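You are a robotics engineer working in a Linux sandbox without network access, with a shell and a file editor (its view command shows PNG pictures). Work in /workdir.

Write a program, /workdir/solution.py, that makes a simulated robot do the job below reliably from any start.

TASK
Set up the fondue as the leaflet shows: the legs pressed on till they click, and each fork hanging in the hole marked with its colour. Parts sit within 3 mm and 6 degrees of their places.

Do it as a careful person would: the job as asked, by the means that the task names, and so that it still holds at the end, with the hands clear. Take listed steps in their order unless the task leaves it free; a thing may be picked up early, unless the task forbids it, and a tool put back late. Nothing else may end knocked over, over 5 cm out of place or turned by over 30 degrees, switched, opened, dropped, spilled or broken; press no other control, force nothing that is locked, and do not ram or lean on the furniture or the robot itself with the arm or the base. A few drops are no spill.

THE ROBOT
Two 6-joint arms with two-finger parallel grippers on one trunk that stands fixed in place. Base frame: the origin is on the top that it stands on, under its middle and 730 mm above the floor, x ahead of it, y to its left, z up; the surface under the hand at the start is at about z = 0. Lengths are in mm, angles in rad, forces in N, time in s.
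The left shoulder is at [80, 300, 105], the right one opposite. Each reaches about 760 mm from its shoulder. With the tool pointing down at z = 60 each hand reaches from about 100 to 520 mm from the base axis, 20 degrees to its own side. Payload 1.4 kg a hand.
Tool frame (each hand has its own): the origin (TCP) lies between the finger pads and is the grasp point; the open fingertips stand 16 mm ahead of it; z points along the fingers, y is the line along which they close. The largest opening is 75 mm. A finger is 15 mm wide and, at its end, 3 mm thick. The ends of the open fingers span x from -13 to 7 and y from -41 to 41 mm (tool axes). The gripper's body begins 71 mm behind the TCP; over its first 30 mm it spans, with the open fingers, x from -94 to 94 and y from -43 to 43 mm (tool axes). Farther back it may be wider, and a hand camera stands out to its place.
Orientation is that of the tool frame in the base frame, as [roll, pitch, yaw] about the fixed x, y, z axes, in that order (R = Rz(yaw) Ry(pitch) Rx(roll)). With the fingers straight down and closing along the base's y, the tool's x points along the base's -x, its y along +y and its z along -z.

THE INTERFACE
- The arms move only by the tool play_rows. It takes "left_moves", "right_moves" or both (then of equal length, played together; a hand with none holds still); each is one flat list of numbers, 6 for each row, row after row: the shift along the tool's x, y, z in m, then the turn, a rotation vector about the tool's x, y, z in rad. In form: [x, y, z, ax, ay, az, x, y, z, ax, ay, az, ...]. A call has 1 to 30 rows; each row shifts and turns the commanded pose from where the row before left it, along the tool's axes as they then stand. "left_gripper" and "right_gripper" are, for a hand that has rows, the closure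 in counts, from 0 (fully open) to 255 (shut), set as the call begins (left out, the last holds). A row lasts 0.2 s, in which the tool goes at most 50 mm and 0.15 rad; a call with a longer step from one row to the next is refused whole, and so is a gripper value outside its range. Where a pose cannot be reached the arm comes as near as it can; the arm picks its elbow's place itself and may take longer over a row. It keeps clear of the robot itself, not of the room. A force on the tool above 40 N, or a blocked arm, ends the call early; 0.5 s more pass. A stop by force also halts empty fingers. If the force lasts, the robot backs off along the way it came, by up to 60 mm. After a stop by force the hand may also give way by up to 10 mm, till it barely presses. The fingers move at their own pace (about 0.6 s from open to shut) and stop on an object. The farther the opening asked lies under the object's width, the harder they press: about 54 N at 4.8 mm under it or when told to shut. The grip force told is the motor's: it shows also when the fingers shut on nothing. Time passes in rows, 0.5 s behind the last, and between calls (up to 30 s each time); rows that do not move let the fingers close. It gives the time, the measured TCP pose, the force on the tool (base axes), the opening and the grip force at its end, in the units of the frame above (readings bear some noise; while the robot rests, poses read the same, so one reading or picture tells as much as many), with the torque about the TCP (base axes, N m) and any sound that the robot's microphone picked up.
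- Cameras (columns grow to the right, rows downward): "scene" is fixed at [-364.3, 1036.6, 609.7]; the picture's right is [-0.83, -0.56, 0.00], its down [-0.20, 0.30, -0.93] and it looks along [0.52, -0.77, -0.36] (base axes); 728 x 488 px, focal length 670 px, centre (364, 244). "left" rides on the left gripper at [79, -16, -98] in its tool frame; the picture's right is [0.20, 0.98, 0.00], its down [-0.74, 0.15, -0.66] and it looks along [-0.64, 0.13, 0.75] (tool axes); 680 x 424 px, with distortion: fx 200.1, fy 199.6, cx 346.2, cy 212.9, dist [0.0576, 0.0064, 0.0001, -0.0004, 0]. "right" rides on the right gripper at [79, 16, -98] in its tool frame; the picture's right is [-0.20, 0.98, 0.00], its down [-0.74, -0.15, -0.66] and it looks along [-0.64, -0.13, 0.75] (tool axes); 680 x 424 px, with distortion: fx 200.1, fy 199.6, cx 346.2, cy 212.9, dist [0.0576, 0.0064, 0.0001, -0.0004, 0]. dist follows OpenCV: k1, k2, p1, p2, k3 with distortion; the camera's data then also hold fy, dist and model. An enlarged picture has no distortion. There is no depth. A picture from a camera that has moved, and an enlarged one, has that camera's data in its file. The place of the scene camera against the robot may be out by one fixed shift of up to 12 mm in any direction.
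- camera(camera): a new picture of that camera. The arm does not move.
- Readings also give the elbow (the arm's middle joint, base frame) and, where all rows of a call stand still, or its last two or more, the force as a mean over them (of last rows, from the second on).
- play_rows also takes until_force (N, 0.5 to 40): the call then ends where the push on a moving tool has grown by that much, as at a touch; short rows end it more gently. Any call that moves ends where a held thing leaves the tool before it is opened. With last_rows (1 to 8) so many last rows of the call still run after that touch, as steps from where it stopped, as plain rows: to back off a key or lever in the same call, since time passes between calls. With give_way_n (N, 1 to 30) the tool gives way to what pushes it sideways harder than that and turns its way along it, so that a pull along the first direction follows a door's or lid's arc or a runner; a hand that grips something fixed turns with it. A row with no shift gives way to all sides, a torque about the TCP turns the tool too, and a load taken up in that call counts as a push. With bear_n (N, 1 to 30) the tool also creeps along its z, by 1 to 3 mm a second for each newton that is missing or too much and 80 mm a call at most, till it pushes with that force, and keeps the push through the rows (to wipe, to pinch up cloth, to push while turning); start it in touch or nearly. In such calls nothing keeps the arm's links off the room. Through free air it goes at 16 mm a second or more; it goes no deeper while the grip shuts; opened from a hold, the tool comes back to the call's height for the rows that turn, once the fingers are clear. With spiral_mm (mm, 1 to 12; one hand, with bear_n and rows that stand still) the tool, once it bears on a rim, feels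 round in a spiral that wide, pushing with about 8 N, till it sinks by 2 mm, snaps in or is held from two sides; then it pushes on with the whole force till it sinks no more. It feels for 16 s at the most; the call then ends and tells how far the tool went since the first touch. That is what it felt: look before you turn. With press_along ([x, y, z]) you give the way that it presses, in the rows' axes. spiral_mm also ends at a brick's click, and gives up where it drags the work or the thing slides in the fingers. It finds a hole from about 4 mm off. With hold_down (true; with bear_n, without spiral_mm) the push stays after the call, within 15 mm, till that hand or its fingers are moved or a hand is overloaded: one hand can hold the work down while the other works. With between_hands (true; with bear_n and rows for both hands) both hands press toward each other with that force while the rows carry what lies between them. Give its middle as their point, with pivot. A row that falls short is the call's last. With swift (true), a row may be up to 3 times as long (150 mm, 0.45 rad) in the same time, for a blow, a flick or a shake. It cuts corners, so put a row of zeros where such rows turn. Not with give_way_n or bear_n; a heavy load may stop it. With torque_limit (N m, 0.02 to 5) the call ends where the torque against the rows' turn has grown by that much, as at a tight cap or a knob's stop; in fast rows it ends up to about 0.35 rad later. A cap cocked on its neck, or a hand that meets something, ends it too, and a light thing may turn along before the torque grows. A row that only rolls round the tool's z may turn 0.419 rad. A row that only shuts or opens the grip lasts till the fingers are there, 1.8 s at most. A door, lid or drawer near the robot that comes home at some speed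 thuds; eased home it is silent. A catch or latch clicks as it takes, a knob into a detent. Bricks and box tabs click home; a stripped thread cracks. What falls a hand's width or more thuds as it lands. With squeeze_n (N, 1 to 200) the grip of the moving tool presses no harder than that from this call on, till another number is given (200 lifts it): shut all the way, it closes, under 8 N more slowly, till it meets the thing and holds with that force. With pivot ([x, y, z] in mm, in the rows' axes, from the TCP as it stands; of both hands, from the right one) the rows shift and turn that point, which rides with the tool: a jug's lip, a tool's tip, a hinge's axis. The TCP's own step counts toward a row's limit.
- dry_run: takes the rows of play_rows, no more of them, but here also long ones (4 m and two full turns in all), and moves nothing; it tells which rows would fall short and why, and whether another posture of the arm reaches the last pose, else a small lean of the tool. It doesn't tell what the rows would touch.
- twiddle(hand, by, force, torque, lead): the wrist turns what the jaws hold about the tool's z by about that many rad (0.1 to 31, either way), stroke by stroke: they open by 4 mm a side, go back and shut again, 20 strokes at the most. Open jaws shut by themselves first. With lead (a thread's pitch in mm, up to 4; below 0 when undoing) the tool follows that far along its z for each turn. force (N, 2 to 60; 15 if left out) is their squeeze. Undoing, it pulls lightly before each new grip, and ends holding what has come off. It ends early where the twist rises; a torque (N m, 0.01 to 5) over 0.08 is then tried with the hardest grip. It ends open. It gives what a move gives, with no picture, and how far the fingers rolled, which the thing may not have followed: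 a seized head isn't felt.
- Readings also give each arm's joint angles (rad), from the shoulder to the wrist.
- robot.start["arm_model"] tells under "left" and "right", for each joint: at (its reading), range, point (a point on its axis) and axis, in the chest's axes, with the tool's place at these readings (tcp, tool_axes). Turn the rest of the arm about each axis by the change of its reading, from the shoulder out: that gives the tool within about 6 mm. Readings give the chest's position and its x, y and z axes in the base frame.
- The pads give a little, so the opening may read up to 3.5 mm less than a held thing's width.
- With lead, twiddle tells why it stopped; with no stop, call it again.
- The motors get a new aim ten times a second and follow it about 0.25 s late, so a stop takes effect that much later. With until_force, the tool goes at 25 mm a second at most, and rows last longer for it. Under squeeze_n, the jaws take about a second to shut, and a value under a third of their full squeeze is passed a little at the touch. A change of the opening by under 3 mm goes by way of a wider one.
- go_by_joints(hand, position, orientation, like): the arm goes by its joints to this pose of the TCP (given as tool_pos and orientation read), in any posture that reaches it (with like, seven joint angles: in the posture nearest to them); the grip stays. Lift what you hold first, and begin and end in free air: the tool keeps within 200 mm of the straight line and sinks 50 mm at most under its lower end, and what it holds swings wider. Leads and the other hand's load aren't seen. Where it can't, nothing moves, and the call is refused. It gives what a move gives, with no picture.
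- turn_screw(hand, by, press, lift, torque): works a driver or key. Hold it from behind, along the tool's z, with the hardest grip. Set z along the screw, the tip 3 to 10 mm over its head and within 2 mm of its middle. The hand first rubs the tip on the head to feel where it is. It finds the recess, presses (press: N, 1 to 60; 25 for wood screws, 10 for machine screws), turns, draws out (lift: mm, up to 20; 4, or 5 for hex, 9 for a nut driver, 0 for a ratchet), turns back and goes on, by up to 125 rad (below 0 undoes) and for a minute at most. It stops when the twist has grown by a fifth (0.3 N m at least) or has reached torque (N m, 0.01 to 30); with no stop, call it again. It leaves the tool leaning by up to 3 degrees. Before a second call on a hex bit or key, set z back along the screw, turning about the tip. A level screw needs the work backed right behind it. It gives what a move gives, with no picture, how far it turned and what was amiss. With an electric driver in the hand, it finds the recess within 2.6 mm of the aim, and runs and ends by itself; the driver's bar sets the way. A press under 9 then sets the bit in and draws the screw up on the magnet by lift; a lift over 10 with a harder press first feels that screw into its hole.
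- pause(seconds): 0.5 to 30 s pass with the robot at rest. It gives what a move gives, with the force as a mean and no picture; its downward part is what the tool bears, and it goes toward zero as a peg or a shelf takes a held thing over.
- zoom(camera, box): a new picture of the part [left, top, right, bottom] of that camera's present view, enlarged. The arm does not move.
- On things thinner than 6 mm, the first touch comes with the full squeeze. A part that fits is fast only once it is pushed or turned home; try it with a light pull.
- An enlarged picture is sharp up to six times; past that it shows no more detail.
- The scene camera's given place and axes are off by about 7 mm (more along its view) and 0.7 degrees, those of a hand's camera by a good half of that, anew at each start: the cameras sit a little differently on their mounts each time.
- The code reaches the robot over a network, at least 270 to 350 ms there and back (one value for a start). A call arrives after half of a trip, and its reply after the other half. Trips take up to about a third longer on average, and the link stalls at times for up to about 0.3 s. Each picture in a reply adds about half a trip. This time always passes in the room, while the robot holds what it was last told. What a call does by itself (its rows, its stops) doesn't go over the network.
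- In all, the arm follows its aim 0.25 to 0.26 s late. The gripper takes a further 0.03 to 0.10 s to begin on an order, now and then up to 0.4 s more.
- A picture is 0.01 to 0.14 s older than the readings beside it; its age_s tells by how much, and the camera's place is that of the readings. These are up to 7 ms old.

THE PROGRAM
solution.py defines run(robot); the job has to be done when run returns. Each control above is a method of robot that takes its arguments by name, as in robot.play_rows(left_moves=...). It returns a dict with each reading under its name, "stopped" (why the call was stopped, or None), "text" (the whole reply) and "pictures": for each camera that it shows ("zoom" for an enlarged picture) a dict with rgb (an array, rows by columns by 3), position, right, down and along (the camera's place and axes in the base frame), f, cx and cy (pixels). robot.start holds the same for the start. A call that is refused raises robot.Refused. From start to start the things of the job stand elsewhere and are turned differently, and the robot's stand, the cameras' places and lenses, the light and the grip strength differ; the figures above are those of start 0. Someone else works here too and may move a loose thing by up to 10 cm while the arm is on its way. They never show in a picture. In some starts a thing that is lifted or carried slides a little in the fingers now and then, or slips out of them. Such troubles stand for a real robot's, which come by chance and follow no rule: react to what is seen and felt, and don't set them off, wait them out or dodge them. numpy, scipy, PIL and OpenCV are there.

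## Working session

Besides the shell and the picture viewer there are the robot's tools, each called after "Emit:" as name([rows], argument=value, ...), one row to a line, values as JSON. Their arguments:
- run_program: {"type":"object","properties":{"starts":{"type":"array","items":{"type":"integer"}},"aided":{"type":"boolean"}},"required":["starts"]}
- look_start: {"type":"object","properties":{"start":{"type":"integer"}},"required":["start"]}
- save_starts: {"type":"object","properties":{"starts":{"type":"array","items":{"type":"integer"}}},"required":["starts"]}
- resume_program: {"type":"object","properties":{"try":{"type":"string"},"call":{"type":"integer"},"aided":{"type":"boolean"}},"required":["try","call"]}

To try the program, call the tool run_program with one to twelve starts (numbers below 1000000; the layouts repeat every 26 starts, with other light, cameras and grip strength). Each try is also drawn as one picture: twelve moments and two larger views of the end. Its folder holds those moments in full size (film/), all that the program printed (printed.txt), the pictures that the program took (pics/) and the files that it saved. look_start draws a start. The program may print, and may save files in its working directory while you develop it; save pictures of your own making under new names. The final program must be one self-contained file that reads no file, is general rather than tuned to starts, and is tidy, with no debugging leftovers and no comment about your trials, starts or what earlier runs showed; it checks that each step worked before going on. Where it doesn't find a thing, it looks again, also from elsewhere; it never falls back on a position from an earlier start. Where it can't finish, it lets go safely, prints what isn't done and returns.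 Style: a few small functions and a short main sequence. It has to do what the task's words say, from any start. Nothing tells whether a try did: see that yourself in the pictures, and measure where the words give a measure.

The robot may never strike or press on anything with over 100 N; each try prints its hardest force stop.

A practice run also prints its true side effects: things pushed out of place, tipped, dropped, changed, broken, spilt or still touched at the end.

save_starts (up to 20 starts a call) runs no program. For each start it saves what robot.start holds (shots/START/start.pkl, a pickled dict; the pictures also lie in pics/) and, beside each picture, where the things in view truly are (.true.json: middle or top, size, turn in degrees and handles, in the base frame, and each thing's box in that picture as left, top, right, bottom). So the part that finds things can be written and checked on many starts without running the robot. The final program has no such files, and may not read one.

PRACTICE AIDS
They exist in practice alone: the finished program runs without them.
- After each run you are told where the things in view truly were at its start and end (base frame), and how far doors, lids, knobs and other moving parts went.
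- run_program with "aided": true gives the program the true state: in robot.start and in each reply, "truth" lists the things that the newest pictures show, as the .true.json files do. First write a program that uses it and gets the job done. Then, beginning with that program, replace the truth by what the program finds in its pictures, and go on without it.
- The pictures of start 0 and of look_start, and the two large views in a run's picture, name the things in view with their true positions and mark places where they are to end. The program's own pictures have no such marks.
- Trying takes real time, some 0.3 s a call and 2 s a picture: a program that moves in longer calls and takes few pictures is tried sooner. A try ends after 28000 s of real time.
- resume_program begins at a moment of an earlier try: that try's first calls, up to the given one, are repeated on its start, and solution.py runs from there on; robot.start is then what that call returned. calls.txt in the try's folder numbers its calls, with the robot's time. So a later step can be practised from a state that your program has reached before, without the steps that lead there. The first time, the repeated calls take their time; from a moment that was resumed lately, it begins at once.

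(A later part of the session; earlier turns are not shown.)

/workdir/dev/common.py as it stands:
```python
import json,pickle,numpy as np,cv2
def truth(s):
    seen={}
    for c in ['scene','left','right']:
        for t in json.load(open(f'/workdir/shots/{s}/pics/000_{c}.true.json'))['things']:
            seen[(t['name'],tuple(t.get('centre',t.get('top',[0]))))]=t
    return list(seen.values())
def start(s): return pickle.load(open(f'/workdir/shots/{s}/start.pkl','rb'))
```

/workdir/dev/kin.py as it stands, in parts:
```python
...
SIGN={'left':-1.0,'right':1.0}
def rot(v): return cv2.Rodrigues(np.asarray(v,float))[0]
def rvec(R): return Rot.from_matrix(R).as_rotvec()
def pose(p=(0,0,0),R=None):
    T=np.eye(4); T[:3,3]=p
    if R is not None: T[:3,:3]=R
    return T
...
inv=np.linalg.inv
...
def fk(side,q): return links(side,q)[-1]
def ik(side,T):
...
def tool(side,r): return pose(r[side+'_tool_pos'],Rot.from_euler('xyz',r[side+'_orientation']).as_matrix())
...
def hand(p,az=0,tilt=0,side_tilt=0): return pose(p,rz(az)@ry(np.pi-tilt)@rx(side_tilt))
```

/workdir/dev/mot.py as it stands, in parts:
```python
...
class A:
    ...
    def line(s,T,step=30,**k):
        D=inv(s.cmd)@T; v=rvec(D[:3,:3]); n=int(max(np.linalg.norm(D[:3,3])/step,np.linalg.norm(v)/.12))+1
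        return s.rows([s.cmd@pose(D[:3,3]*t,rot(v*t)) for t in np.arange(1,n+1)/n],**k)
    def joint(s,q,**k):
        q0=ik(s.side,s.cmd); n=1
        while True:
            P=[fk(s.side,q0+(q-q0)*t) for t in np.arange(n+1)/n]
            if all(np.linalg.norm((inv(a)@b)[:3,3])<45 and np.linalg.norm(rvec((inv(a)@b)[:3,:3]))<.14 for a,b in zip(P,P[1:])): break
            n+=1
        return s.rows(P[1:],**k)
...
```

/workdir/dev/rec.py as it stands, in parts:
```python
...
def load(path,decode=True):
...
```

```bash
cd /workdir; grep -l -i "flex\|torq\|lash" dev/g*.py dev/k*.py dev/c1.py; for f in dev/g7.py dev/g8.py; do echo "--- $f"; cut -c1-260 $f | head -40; done; head -c 1500 runs/008_start11/calls.txt
```

```text
dev/g5.py
dev/g7.py
dev/g8.py
--- dev/g7.py
from vis0 import *; import pickle
np.set_printoptions(precision=2,suppress=True,linewidth=200)
D=pickle.load(open('d23.pkl','rb'))
def torques(side,q):
    Ls=links(side,q); M=[(1,[0,0,130],1.4),(2,[-50,0,120],1.0),(3,[-20,0,55],.47),(4,[0,0,0],.4),(5,[0,0,70],.75)]; ax=[2,1,1,1,0,2]
    return np.array([sum(np.cross((Ls[i]@np.r_[c,1])[:3]-Ls[j][:3,3],[0,0,-9.81e-3*m])@Ls[j][:3,ax[j]] for i,c,m in M if i>=j) for j in range(6)])
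for side in ['left']:
  d=[x for x in D if x[0]==side]; M0=inv(d[0][1])@d[0][2]
  print('mount spread',np.std([(inv(x[1])@x[2])[:3,3] for x in d],0),M0[:3,3])
  Q=[ik(side,x[2]@inv(M0)) for x in d]; TQ=[torques(side,q) for q in Q]
  for name,sig in (('mount',[1e-6]*6+[10]*3+[.01]*3+[1e-7]*18),('offs',[.03]*6+[10]*3+[.01]*3+[1e-7]*18),('flex',[.03]*6+[10]*3+[.01]*3+[.02]*6+[1e-7]*12),('flex+lash',[.03]*6+[10]*3+[.01]*3+[.02]*6+[.01]*6+[1e-7]*6),('+base',[.03]*6+[10]*3+[.01]*3+[.02]*6+[.0
    sig=np.array(sig)
    def errs(x):
        E=[]
        for (c,Tt,Tc,Tw,H,B,_),q,tq in zip(d,Q,TQ):
            T=pose(x[24:27],rot(x[27:30]))@fk(side,q+x[:6]+x[12:18]*tq+x[18:24]*np.tanh(tq/.05))@M0@pose(x[6:9],rot(x[9:12])); X=inv(B)@T@inv(Tw)@B; E.append(np.r_[X[:3,3],np.degrees(rvec(X[:3,:3]))])
        return np.array(E)
    r=least_squares(lambda z:np.r_[(errs(z*sig)/[.7,.7,.7,.3,.3,.2]).ravel(),z],np.zeros(30)); x=r.x*sig
    print(side,name,'%.1f'%r.cost,errs(x).std(0),'\n   off',np.degrees(x[:6]),'mount',x[6:9],np.degrees(x[9:12]),'flex',x[12:18]*1e3,'lash',x[18:24]*1e3,x[24:27],np.degrees(x[27:]))
    if name=='flex+lash': E=errs(x)
  print(np.c_[E,np.sign(np.diff(np.array([Q[0]]+Q),axis=0)),np.array(TQ)[:,1:5]])
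--- dev/g8.py
from vis0 import *; import pickle
np.set_printoptions(precision=2,suppress=True,linewidth=200)
def torques(side,q):
    Ls=links(side,q); M=[(1,[0,0,130],1.4),(2,[-50,0,120],1.0),(3,[-20,0,55],.47),(4,[0,0,0],.4),(5,[0,0,70],.75)]; ax=[2,1,1,1,0,2]
    return np.array([sum(np.cross((Ls[i]@np.r_[c,1])[:3]-Ls[j][:3,3],[0,0,-9.81e-3*m])@Ls[j][:3,ax[j]] for i,c,m in M if i>=j) for j in range(6)])
for f,side,bad in (('d23.pkl','left',(0,10,22,23)),('d5.pkl','left',(0,)),('d5.pkl','right',(0,))):
  d=[x[:6] for x in pickle.load(open(f,'rb')) if x[0]==side]; Ms=np.array([inv(x[1])@x[2] for x in d]); M0=Ms[0].copy(); M0[:3,3]=Ms[:,:3,3].mean(0)
  A=np.vstack([np.c_[x[1][:3,:3],np.eye(3)] for x in d]); b=np.concatenate([x[2][:3,3]-x[1][:3,3] for x in d]); s=np.linalg.lstsq(A,b)[0]; print('given cam = tool*m + w',s,(A@s-b).std())
  Q=[ik(side,x[1]) for x in d]; TQ=[torques(side,q) for q in Q]; S=np.clip(np.diff(np.array([Q[0]]+Q),axis=0)/.01,-1,1)
  e=[1e-7]
  for name,sig in (('offs',[.05]*6+[10]*3+[.01]*3+e*24),('dir',[.05]*6+[10]*3+[.01]*3+e*18+[.01]*6),('dir+flex',[.05]*6+[10]*3+[.01]*3+[.05]*6+e*12+[.01]*6),('dir+flex+lash',[.05]*6+[10]*3+[.01]*3+[.05]*6+[.01]*6+e*6+[.01]*6),('+base',[.05]*6+[10]*3+[.01]*3+[.
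    sig=np.array(sig)
    def errs(x):
        E=[]
        for i,((c,Tt,Tc,Tw,H,B),q,tq,s) in enumerate(zip(d,Q,TQ,S)):
            if i in bad: continue
            T=pose(x[24:27],rot(x[27:30]))@fk(side,q+x[:6]+x[12:18]*tq+x[18:24]*np.tanh(tq/.05)+x[30:36]*s)@M0@pose(x[6:9],rot(x[9:12])); X=inv(B)@T@inv(Tw)@B; E.append(np.r_[X[:3,3],np.degrees(rvec(X[:3,:3]))])
        return np.array(E)
    sig[29]=.005
    r=least_squares(lambda z:np.r_[(errs(z*sig)/[.5,.5,.5,.3,.3,.2]).ravel(),z],np.zeros(36)); x=r.x*sig
    print(side,name,'%.1f'%r.cost,np.sqrt((errs(x)**2).mean(0)),'\n   off',np.degrees(x[:6]),'mount',x[6:9],np.degrees(x[9:12]),'flex',x[12:18]*1e3,'lash',x[18:24]*1e3,x[24:27],np.degrees(x[27:30]),'dir',x[30:]*1e3)
1 1.6 s play_rows
2 4.4 s play_rows
3 7.3 s play_rows
4 10.2 s play_rows
5 14.2 s pause
6 18.1 s pause
7 19.4 s play_rows
8 22.5 s play_rows
9 23.8 s play_rows
10 26.9 s play_rows
11 27.9 s play_rows
12 31.1 s play_rows
13 32.2 s play_rows
14 35.4 s play_rows
15 36.4 s play_rows
16 39.6 s play_rows
17 40.6 s play_rows
18 43.8 s play_rows
19 45.1 s play_rows
20 48.2 s play_rows
21 49.4 s play_rows
22 52.5 s play_rows
23 53.6 s play_rows
24 58.8 s play_rows
25 59.9 s play_rows
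26 64.9 s play_rows
27 66.1 s play_rows
28 71.2 s play_rows
29 72.3 s play_rows
30 77.4 s play_rows
31 78.5 s play_rows
32 83.7 s play_rows
33 84.8 s play_rows
34 89.9 s play_rows
35 91.0 s play_rows
36 96.0 s play_rows
37 97.1 s play_rows
38 102.2 s play_rows
39 103.3 s play_rows
40 109.2 s play_rows
41 110.4 s play_rows
42 116.4 s play_rows
43 117.5 s play_rows
44 123.4 s play_rows
45 124.5 s play_rows
46 130.4 s play_rows
47 131.5 s play_rows
48 137.4 s play_rows
49 138.6 s play_rows
50 144.5 s play_rows
51 145.7 s play_rows
52 151.6 s play_rows
53 152.7 s play_rows
54 158.6 s play_rows
55 159.7 s play_rows
56 166.4 s play_rows
57 167.5 s play_rows
58 174.2 s play_rows
59 175.4 s play_rows
60 182.1 s play_rows
61 183.1 s play_rows
62 189.8 s play_rows
63 190.8 s play_rows
64 197.7 s play_rows
65 198.8 s play_rows
66 205.4 s play_rows
67 206.5 s play_rows
68 213.2 s play_rows
69 214.4 s play_rows
70 221.1 s play_rows
71 222.1 s play_rows
72 226.4 s play_rows
73 227.6 s play_rows
74 231.9 s play_rows
75 
```

```bash
cd /workdir; cat > solution.py <<'E'
import sys; sys.path.insert(0,'/workdir/dev')
from mot import *; from rec import Rec
class B(A):
    dec=4
    def rows(s,path,still=0,**k):
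        rows=[]
        for T in path:
            D=inv(s.cmd)@T; r=np.round(np.r_[D[:3,3]/1000,rvec(D[:3,:3])],s.dec); rows.append(r); s.cmd=s.cmd@pose(r[:3]*1000,rot(r[3:]))
        rows+=[[0]*6]*still
        for i in range(0,len(rows),30):
            s.r=s.robot.play_rows(**{s.side+'_moves':[float(x) for r in rows[i:i+30] for x in r]},**k)
            if s.r['stopped']: print('STOP',s.r['stopped'])
        return s.r
def run(robot):
    robot=Rec(robot); s='right'; a=B(robot,s); rng=np.random.default_rng(1); np.set_printoptions(precision=1,suppress=True,linewidth=200)
    P=np.array([380,-420,140.]); az=-.3; d=np.array([5,9,11,7,7,8])*1e-3; bias=np.zeros(6)
    a.line(hand(P,az,.35))
    def step(T,f,g,still=0):
        nonlocal bias
        q=ik(s,T); e=q-ik(s,a.T()); h=np.sign(e)*(abs(e)>np.array([.4,.6,.8,1,1,1.5])*1e-3)
        a.line(fk(s,q+bias+f*d*h),step=3,still=still); bias=bias+g*(q-ik(s,a.T()))*abs(h); return a.T()[:3,3]-T[:3,3]
    for f,g,st in ((.6,1,0),(.8,.7,0),(1.,.5,0),(.8,.5,3)):
        E=[];D=[]
        for i in range(6):
            T=hand(P+rng.uniform(-1,1,3)*[10,10,5],az,.35)
            E.append([np.linalg.norm(step(T,f,g,st)) for k in range(5)])
            D.append([step(pose([0,0,-3*k])@T,f,g,st) for k in range(1,5)])
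        print(f,g,st,'settle rms',np.sqrt(np.mean(np.square(E),0)).round(2).tolist(),'max',np.max(E,0),'descent lateral rms',np.sqrt(np.mean(np.square(D)[...,:2].sum(-1),0)).round(2).tolist(),'z',np.mean(D,0)[:,2],'bias',bias*1e3)
E
```

```text
(no output)
```

Emit:
run_program(starts=[11], aided=true)

```text
start 11: the program ran to its end; ended at 344 s after 217 calls; force stops 0; side effects: none; picture: runs/009_start11/film.png
truly, at the start (base frame, mm): fondue board middle [244.0, 114.0, 14.0], turned -92.0 degrees; burner cup middle [101.0, -69.0, 10.0], turned -167.0 degrees; tea light middle [255.0, -304.0, 8.0], turned 104.0 degrees; pot ring middle [295.0, 339.0, 18.0], turned -96.0 degrees; fondue pot middle [369.0, -165.0, 35.0], turned 0.0 degrees; fondue fork middle [297.0, -46.0, 89.0], turned -91.0 degrees; fondue fork middle [209.0, -45.0, 89.0], turned -91.0 degrees; fondue fork middle [341.0, -47.0, 89.0], turned -91.0 degrees; fondue fork middle [253.0, -46.0, 89.0], turned -91.0 degrees; fondue leg middle [248.0, 506.0, 53.0], turned -97.0 degrees; fondue leg middle [293.0, 501.0, 53.0], turned -97.0 degrees; fondue leg middle [339.0, 495.0, 53.0], turned -97.0 degrees; fondue leg middle [385.0, 490.0, 53.0], turned -97.0 degrees; light bulb middle [245.0, 605.0, 43.0], turned -90.0 degrees; bulb block middle [245.0, 605.0, 11.0], turned -90.0 degrees; locking plate middle [235.0, 725.0, 9.0], turned -90.0 degrees
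truly, at the end (base frame, mm): fondue board middle [244.0, 114.0, 14.0], turned -92.0 degrees; burner cup middle [101.0, -69.0, 10.0], turned -167.0 degrees; tea light middle [255.0, -304.0, 8.0], turned 104.0 degrees; pot ring middle [295.0, 339.0, 18.0], turned -96.0 degrees; fondue pot middle [369.0, -165.0, 35.0], turned 0.0 degrees; fondue fork middle [297.0, -46.0, 89.0], turned -91.0 degrees; fondue fork middle [209.0, -45.0, 89.0], turned -91.0 degrees; fondue fork middle [341.0, -47.0, 89.0], turned -91.0 degrees; fondue fork middle [253.0, -46.0, 89.0], turned -91.0 degrees; fondue leg middle [248.0, 506.0, 53.0], turned -97.0 degrees; fondue leg middle [293.0, 501.0, 53.0], turned -97.0 degrees; fondue leg middle [339.0, 495.0, 53.0], turned -97.0 degrees; fondue leg middle [385.0, 490.0, 53.0], turned -97.0 degrees; light bulb middle [245.0, 605.0, 43.0], turned -90.0 degrees; bulb block middle [245.0, 605.0, 11.0], turned -90.0 degrees; sample sign middle [390.0, -495.0, 20.0], turned -90.0 degrees
0.6 1 0 settle rms [2.38, 1.37, 1.2, 1.89, 1.93] max [4.3 2.2 2.  3.4 4. ] descent lateral rms [1.57, 0.96, 0.86, 0.87] z [ 1.5 -0.2 -0.2  0.4] bias [ 3.5 -3.8  4.1 -1.   3.9  3. ]
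0.8 0.7 0 settle rms [1.6, 1.02, 1.48, 1.55, 1.35] max [3.  2.  2.5 2.9 2. ] descent lateral rms [0.99, 0.9, 0.82, 0.96] z [-0.3 -0.  -0.2  0.6] bias [ 2.1 -2.3 -0.1 -2.6 -0.4  0.4]
1.0 0.5 0 settle rms [1.73, 1.38, 1.27, 0.95, 1.18] max [2.7 1.6 1.8 1.5 1.8] descent lateral rms [1.01, 1.03, 1.1, 1.02] z [-1.  -0.3 -0.3  0.2] bias [-1.  -1.7 -1.1 -1.  -0.3 -0.3]
0.8 0.5 3 settle rms [1.47, 1.27, 1.21, 0.82, 1.21] max [2.2 2.4 1.9 1.4 1.8] descent lateral rms [0.47, 0.73, 0.75, 0.65] z [-0.1  0.4 -0.1 -0.3] bias [ 0.8  2.4 -1.9 -1.   1.5  4.7]
```

```bash
cd /workdir/dev; python3 - <<'E'
from kin import *; from rec import load
np.set_printoptions(precision=1,suppress=True,linewidth=220)
L=load('../runs/009_start11/log.pkl'); s='right'; cmd=tool(s,L[0][2]); C=[];Q=[]
for n,k,r in L[1:]:
    for row in np.reshape(k['right_moves'],(-1,6)): cmd=cmd@pose(row[:3]*1000,rot(row[3:]))
    C.append(ik(s,cmd)); Q.append(ik(s,tool(s,r)))
C=np.array(C)*1e3;Q=np.array(Q)*1e3; lag=(C-Q)[1:]; mv=np.diff(Q,axis=0); pre=C[1:]-Q[:-1]
for j in range(6):
    print('joint',j)
    for lo,hi in ((-99,-20),(-20,-14),(-14,-11),(-11,-9),(-9,-7),(-7,-5),(-5,-3),(-3,3),(3,5),(5,7),(7,9),(9,11),(11,14),(14,20),(20,99)):
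        m=(pre[:,j]>lo)&(pre[:,j]<=hi)
        if m.sum(): print('[%d,%d] n%d mv %.1f±%.1f lag %.1f±%.1f'%(lo,hi,m.sum(),mv[m,j].mean(),mv[m,j].std(),lag[m,j].mean(),lag[m,j].std()),end=' | ')
    print()
print(L[5][2]['text'])
E
```

```text
joint 0
[-99,-20] n8 mv -32.0±15.3 lag -5.3±1.3 | [-14,-11] n4 mv -7.3±0.7 lag -4.7±0.9 | [-11,-9] n10 mv -4.8±0.9 lag -5.0±0.8 | [-9,-7] n31 mv -4.9±1.5 lag -3.1±1.5 | [-7,-5] n32 mv -3.2±1.6 lag -2.9±1.6 | [-5,-3] n8 mv -2.7±2.3 lag -1.7±2.1 | [-3,3] n33 mv 0.0±2.0 lag 0.2±1.8 | [3,5] n15 mv 2.8±1.8 lag 1.3±1.9 | [5,7] n21 mv 3.4±1.6 lag 2.5±1.3 | [7,9] n24 mv 4.4±1.4 lag 3.4±1.3 | [9,11] n14 mv 6.0±0.7 lag 3.8±0.6 | [11,14] n9 mv 7.3±1.6 lag 4.6±1.4 | [14,20] n2 mv 14.6±0.8 lag 3.1±0.1 | [20,99] n5 mv 38.7±15.2 lag 5.1±2.1 | 
joint 1
[-99,-20] n14 mv -23.8±17.8 lag -12.3±3.6 | [-20,-14] n9 mv -4.6±2.7 lag -11.8±1.9 | [-14,-11] n17 mv -1.6±1.0 lag -10.7±1.0 | [-11,-9] n25 mv -1.7±1.3 lag -8.3±1.3 | [-9,-7] n22 mv -0.5±1.2 lag -7.7±1.2 | [-7,-5] n9 mv -0.7±1.1 lag -5.3±1.1 | [-5,-3] n7 mv -0.4±1.0 lag -3.6±1.3 | [-3,3] n40 mv 0.2±1.0 lag 0.1±1.6 | [3,5] n5 mv -0.2±1.2 lag 3.9±1.0 | [5,7] n8 mv 0.6±0.7 lag 5.6±0.7 | [7,9] n6 mv 0.5±0.4 lag 7.7±0.6 | [9,11] n17 mv 1.2±1.0 lag 8.9±1.2 | [11,14] n13 mv 3.1±1.9 lag 9.0±2.0 | [14,20] n15 mv 5.4±4.0 lag 10.4±3.2 | [20,99] n9 mv 37.3±18.1 lag 11.1±1.6 | 
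joint 2
[-99,-20] n28 mv -31.4±22.7 lag -12.0±4.9 | [-20,-14] n15 mv -4.7±4.0 lag -12.1±3.5 | [-14,-11] n20 mv -1.8±1.8 lag -11.0±2.0 | [-11,-9] n2 mv -0.9±0.6 lag -9.6±0.8 | [-5,-3] n4 mv 0.5±1.5 lag -4.2±1.9 | [-3,3] n15 mv 0.2±1.2 lag -0.8±1.8 | [3,5] n2 mv -0.8±0.2 lag 5.1±0.4 | [5,7] n2 mv 2.3±3.6 lag 3.0±3.8 | [7,9] n4 mv 0.3±1.8 lag 7.5±2.1 | [9,11] n16 mv 3.3±3.1 lag 6.9±3.0 | [11,14] n18 mv 7.5±3.4 lag 5.1±3.4 | [14,20] n35 mv 10.2±4.0 lag 6.8±3.2 | [20,99] n51 mv 17.2±6.8 lag 8.0±3.7 | 
joint 3
[-99,-20] n30 mv -16.4±3.7 lag -7.5±3.0 | [-20,-14] n49 mv -10.9±3.2 lag -5.5±3.1 | [-14,-11] n14 mv -8.2±3.0 lag -4.6±2.8 | [-11,-9] n7 mv -3.0±2.8 lag -7.1±2.6 | [-9,-7] n14 mv -3.9±2.8 lag -3.7±3.0 | [-7,-5] n6 mv -3.1±3.4 lag -3.0±3.4 | [-5,-3] n3 mv -1.3±1.6 lag -2.7±1.9 | [-3,3] n24 mv -0.1±1.5 lag 0.7±1.3 | [3,5] n4 mv 1.2±1.1 lag 3.0±1.0 | [5,7] n11 mv 0.6±1.3 lag 5.5±1.3 | [7,9] n4 mv 0.6±1.4 lag 7.4±2.1 | [9,11] n6 mv 2.6±2.0 lag 7.4±1.9 | [11,14] n11 mv 5.1±2.7 lag 7.5±2.5 | [14,20] n8 mv 10.5±5.3 lag 6.7±4.2 | [20,99] n25 mv 40.9±15.8 lag 8.0±3.9 | 
joint 4
[-99,-20] n1 mv -17.1±0.0 lag -8.5±0.0 | [-20,-14] n8 mv -7.0±3.4 lag -9.5±2.4 | [-14,-11] n12 mv -6.3±2.1 lag -5.8±1.8 | [-11,-9] n18 mv -5.2±2.5 lag -4.9±2.4 | [-9,-7] n22 mv -2.5±1.8 lag -5.6±2.0 | [-7,-5] n12 mv -2.8±2.6 lag -3.5±2.5 | [-5,-3] n8 mv -1.4±1.8 lag -2.6±1.8 | [-3,3] n52 mv 0.2±1.3 lag -0.6±1.5 | [3,5] n11 mv 1.4±1.9 lag 2.3±1.8 | [5,7] n14 mv 2.3±1.5 lag 3.9±1.4 | [7,9] n13 mv 2.6±2.0 lag 5.3±1.9 | [9,11] n19 mv 3.6±2.4 lag 6.2±2.6 | [11,14] n19 mv 5.1±2.9 lag 7.4±2.8 | [14,20] n5 mv 7.5±1.7 lag 8.7±1.7 | [20,99] n2 mv 17.8±3.0 lag 6.3±2.1 | 
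joint 5
[-99,-20] n8 mv -34.0±15.5 lag -3.1±2.7 | [-20,-14] n9 mv -10.6±1.9 lag -5.4±1.2 | [-14,-11] n14 mv -7.7±2.4 lag -4.5±2.2 | [-11,-9] n15 mv -6.4±2.4 lag -3.4±2.3 | [-9,-7] n6 mv -4.9±4.0 lag -3.3±3.7 | [-7,-5] n7 mv -3.0±1.6 lag -2.9±1.5 | [-5,-3] n8 mv -3.2±1.7 lag -0.9±1.8 | [-3,3] n67 mv -0.1±1.6 lag 0.8±1.4 | [3,5] n12 mv 1.0±1.7 lag 3.0±1.8 | [5,7] n2 mv 4.4±1.1 lag 1.7±0.3 | [7,9] n5 mv 2.8±2.7 lag 5.3±2.5 | [9,11] n8 mv 3.2±2.2 lag 6.6±2.1 | [11,14] n32 mv 6.2±2.6 lag 6.4±2.5 | [14,20] n16 mv 9.4±2.2 lag 7.0±2.0 | [20,99] n7 mv 33.7±16.6 lag 4.9±2.7 | 
t: 7.7
left_tool_pos: [190.6, 628.3, 119.7]
left_orientation: [3.133, 0.002, -3.137]
left_ft_force: [0.2, 1.1, 0.0]
left_moment: [-0.01, 0.0, 0.03]
left_opening: 75.0
left_gripper_force: 0.1
left_joint angles: [-1.082, 0.379, 0.0, 1.393, 1.361, 1.573, -1.077]
left_elbow: [115.1, 403.8, 350.1]
right_tool_pos: [381.1, -410.3, 138.8]
right_orientation: [-3.14, 0.358, 2.845]
right_ft_force: [0.9, -0.8, 0.6]
right_moment: [0.06, 0.0, 0.03]
right_opening: 75.0
right_gripper_force: 0.1
right_joint angles: [-0.332, 0.094, 0.0, 1.672, 1.018, 1.56, -0.033]
right_elbow: [102.0, -315.1, 368.1]
right joints allow a turn about the tool's z of: [2.094, -2.094]
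chest position: [0.1, -0.1, 104.9]
chest axes: [[1.0, 0.0, 0.0], [0.0, 1.0, 0.0], [0.0, 0.0, 1.0]]
```

```bash
cd /workdir; cat > solution.py <<'E'
import sys; sys.path.insert(0,'/workdir/dev')
from mot import *; from rec import Rec
def run(robot):
    robot=Rec(robot); arms={s:A(robot,s) for s in SIGN}
    for s,a in arms.items():
        q=ik(s,a.cmd); a.joint(np.array([q[0],-.5,1.75,1.5,0,q[5]])); a.joint(np.array([-SIGN[s]*.7,-.5,1.75,1.5,0,0]))
    for s,a in arms.items():
        g=SIGN[s]
        for yaw,m in ((-.7,1),(-.2,1),(.4,1),(.6,-1),(-.3,-1)):
            a.joint(np.array([g*yaw,-.5,1.75,1.5,-g*m*.6,g*m*1.9]),still=1)
            h,w=robot.start['pictures'][s]['rgb'].shape[:2]; robot.zoom(camera=s,box=[0,0,w,h])
        robot.zoom(camera=s,box=[int(w*.25),int(h*.3),int(w*.75),int(h*.8)])
E
```

```text
(no output)
```

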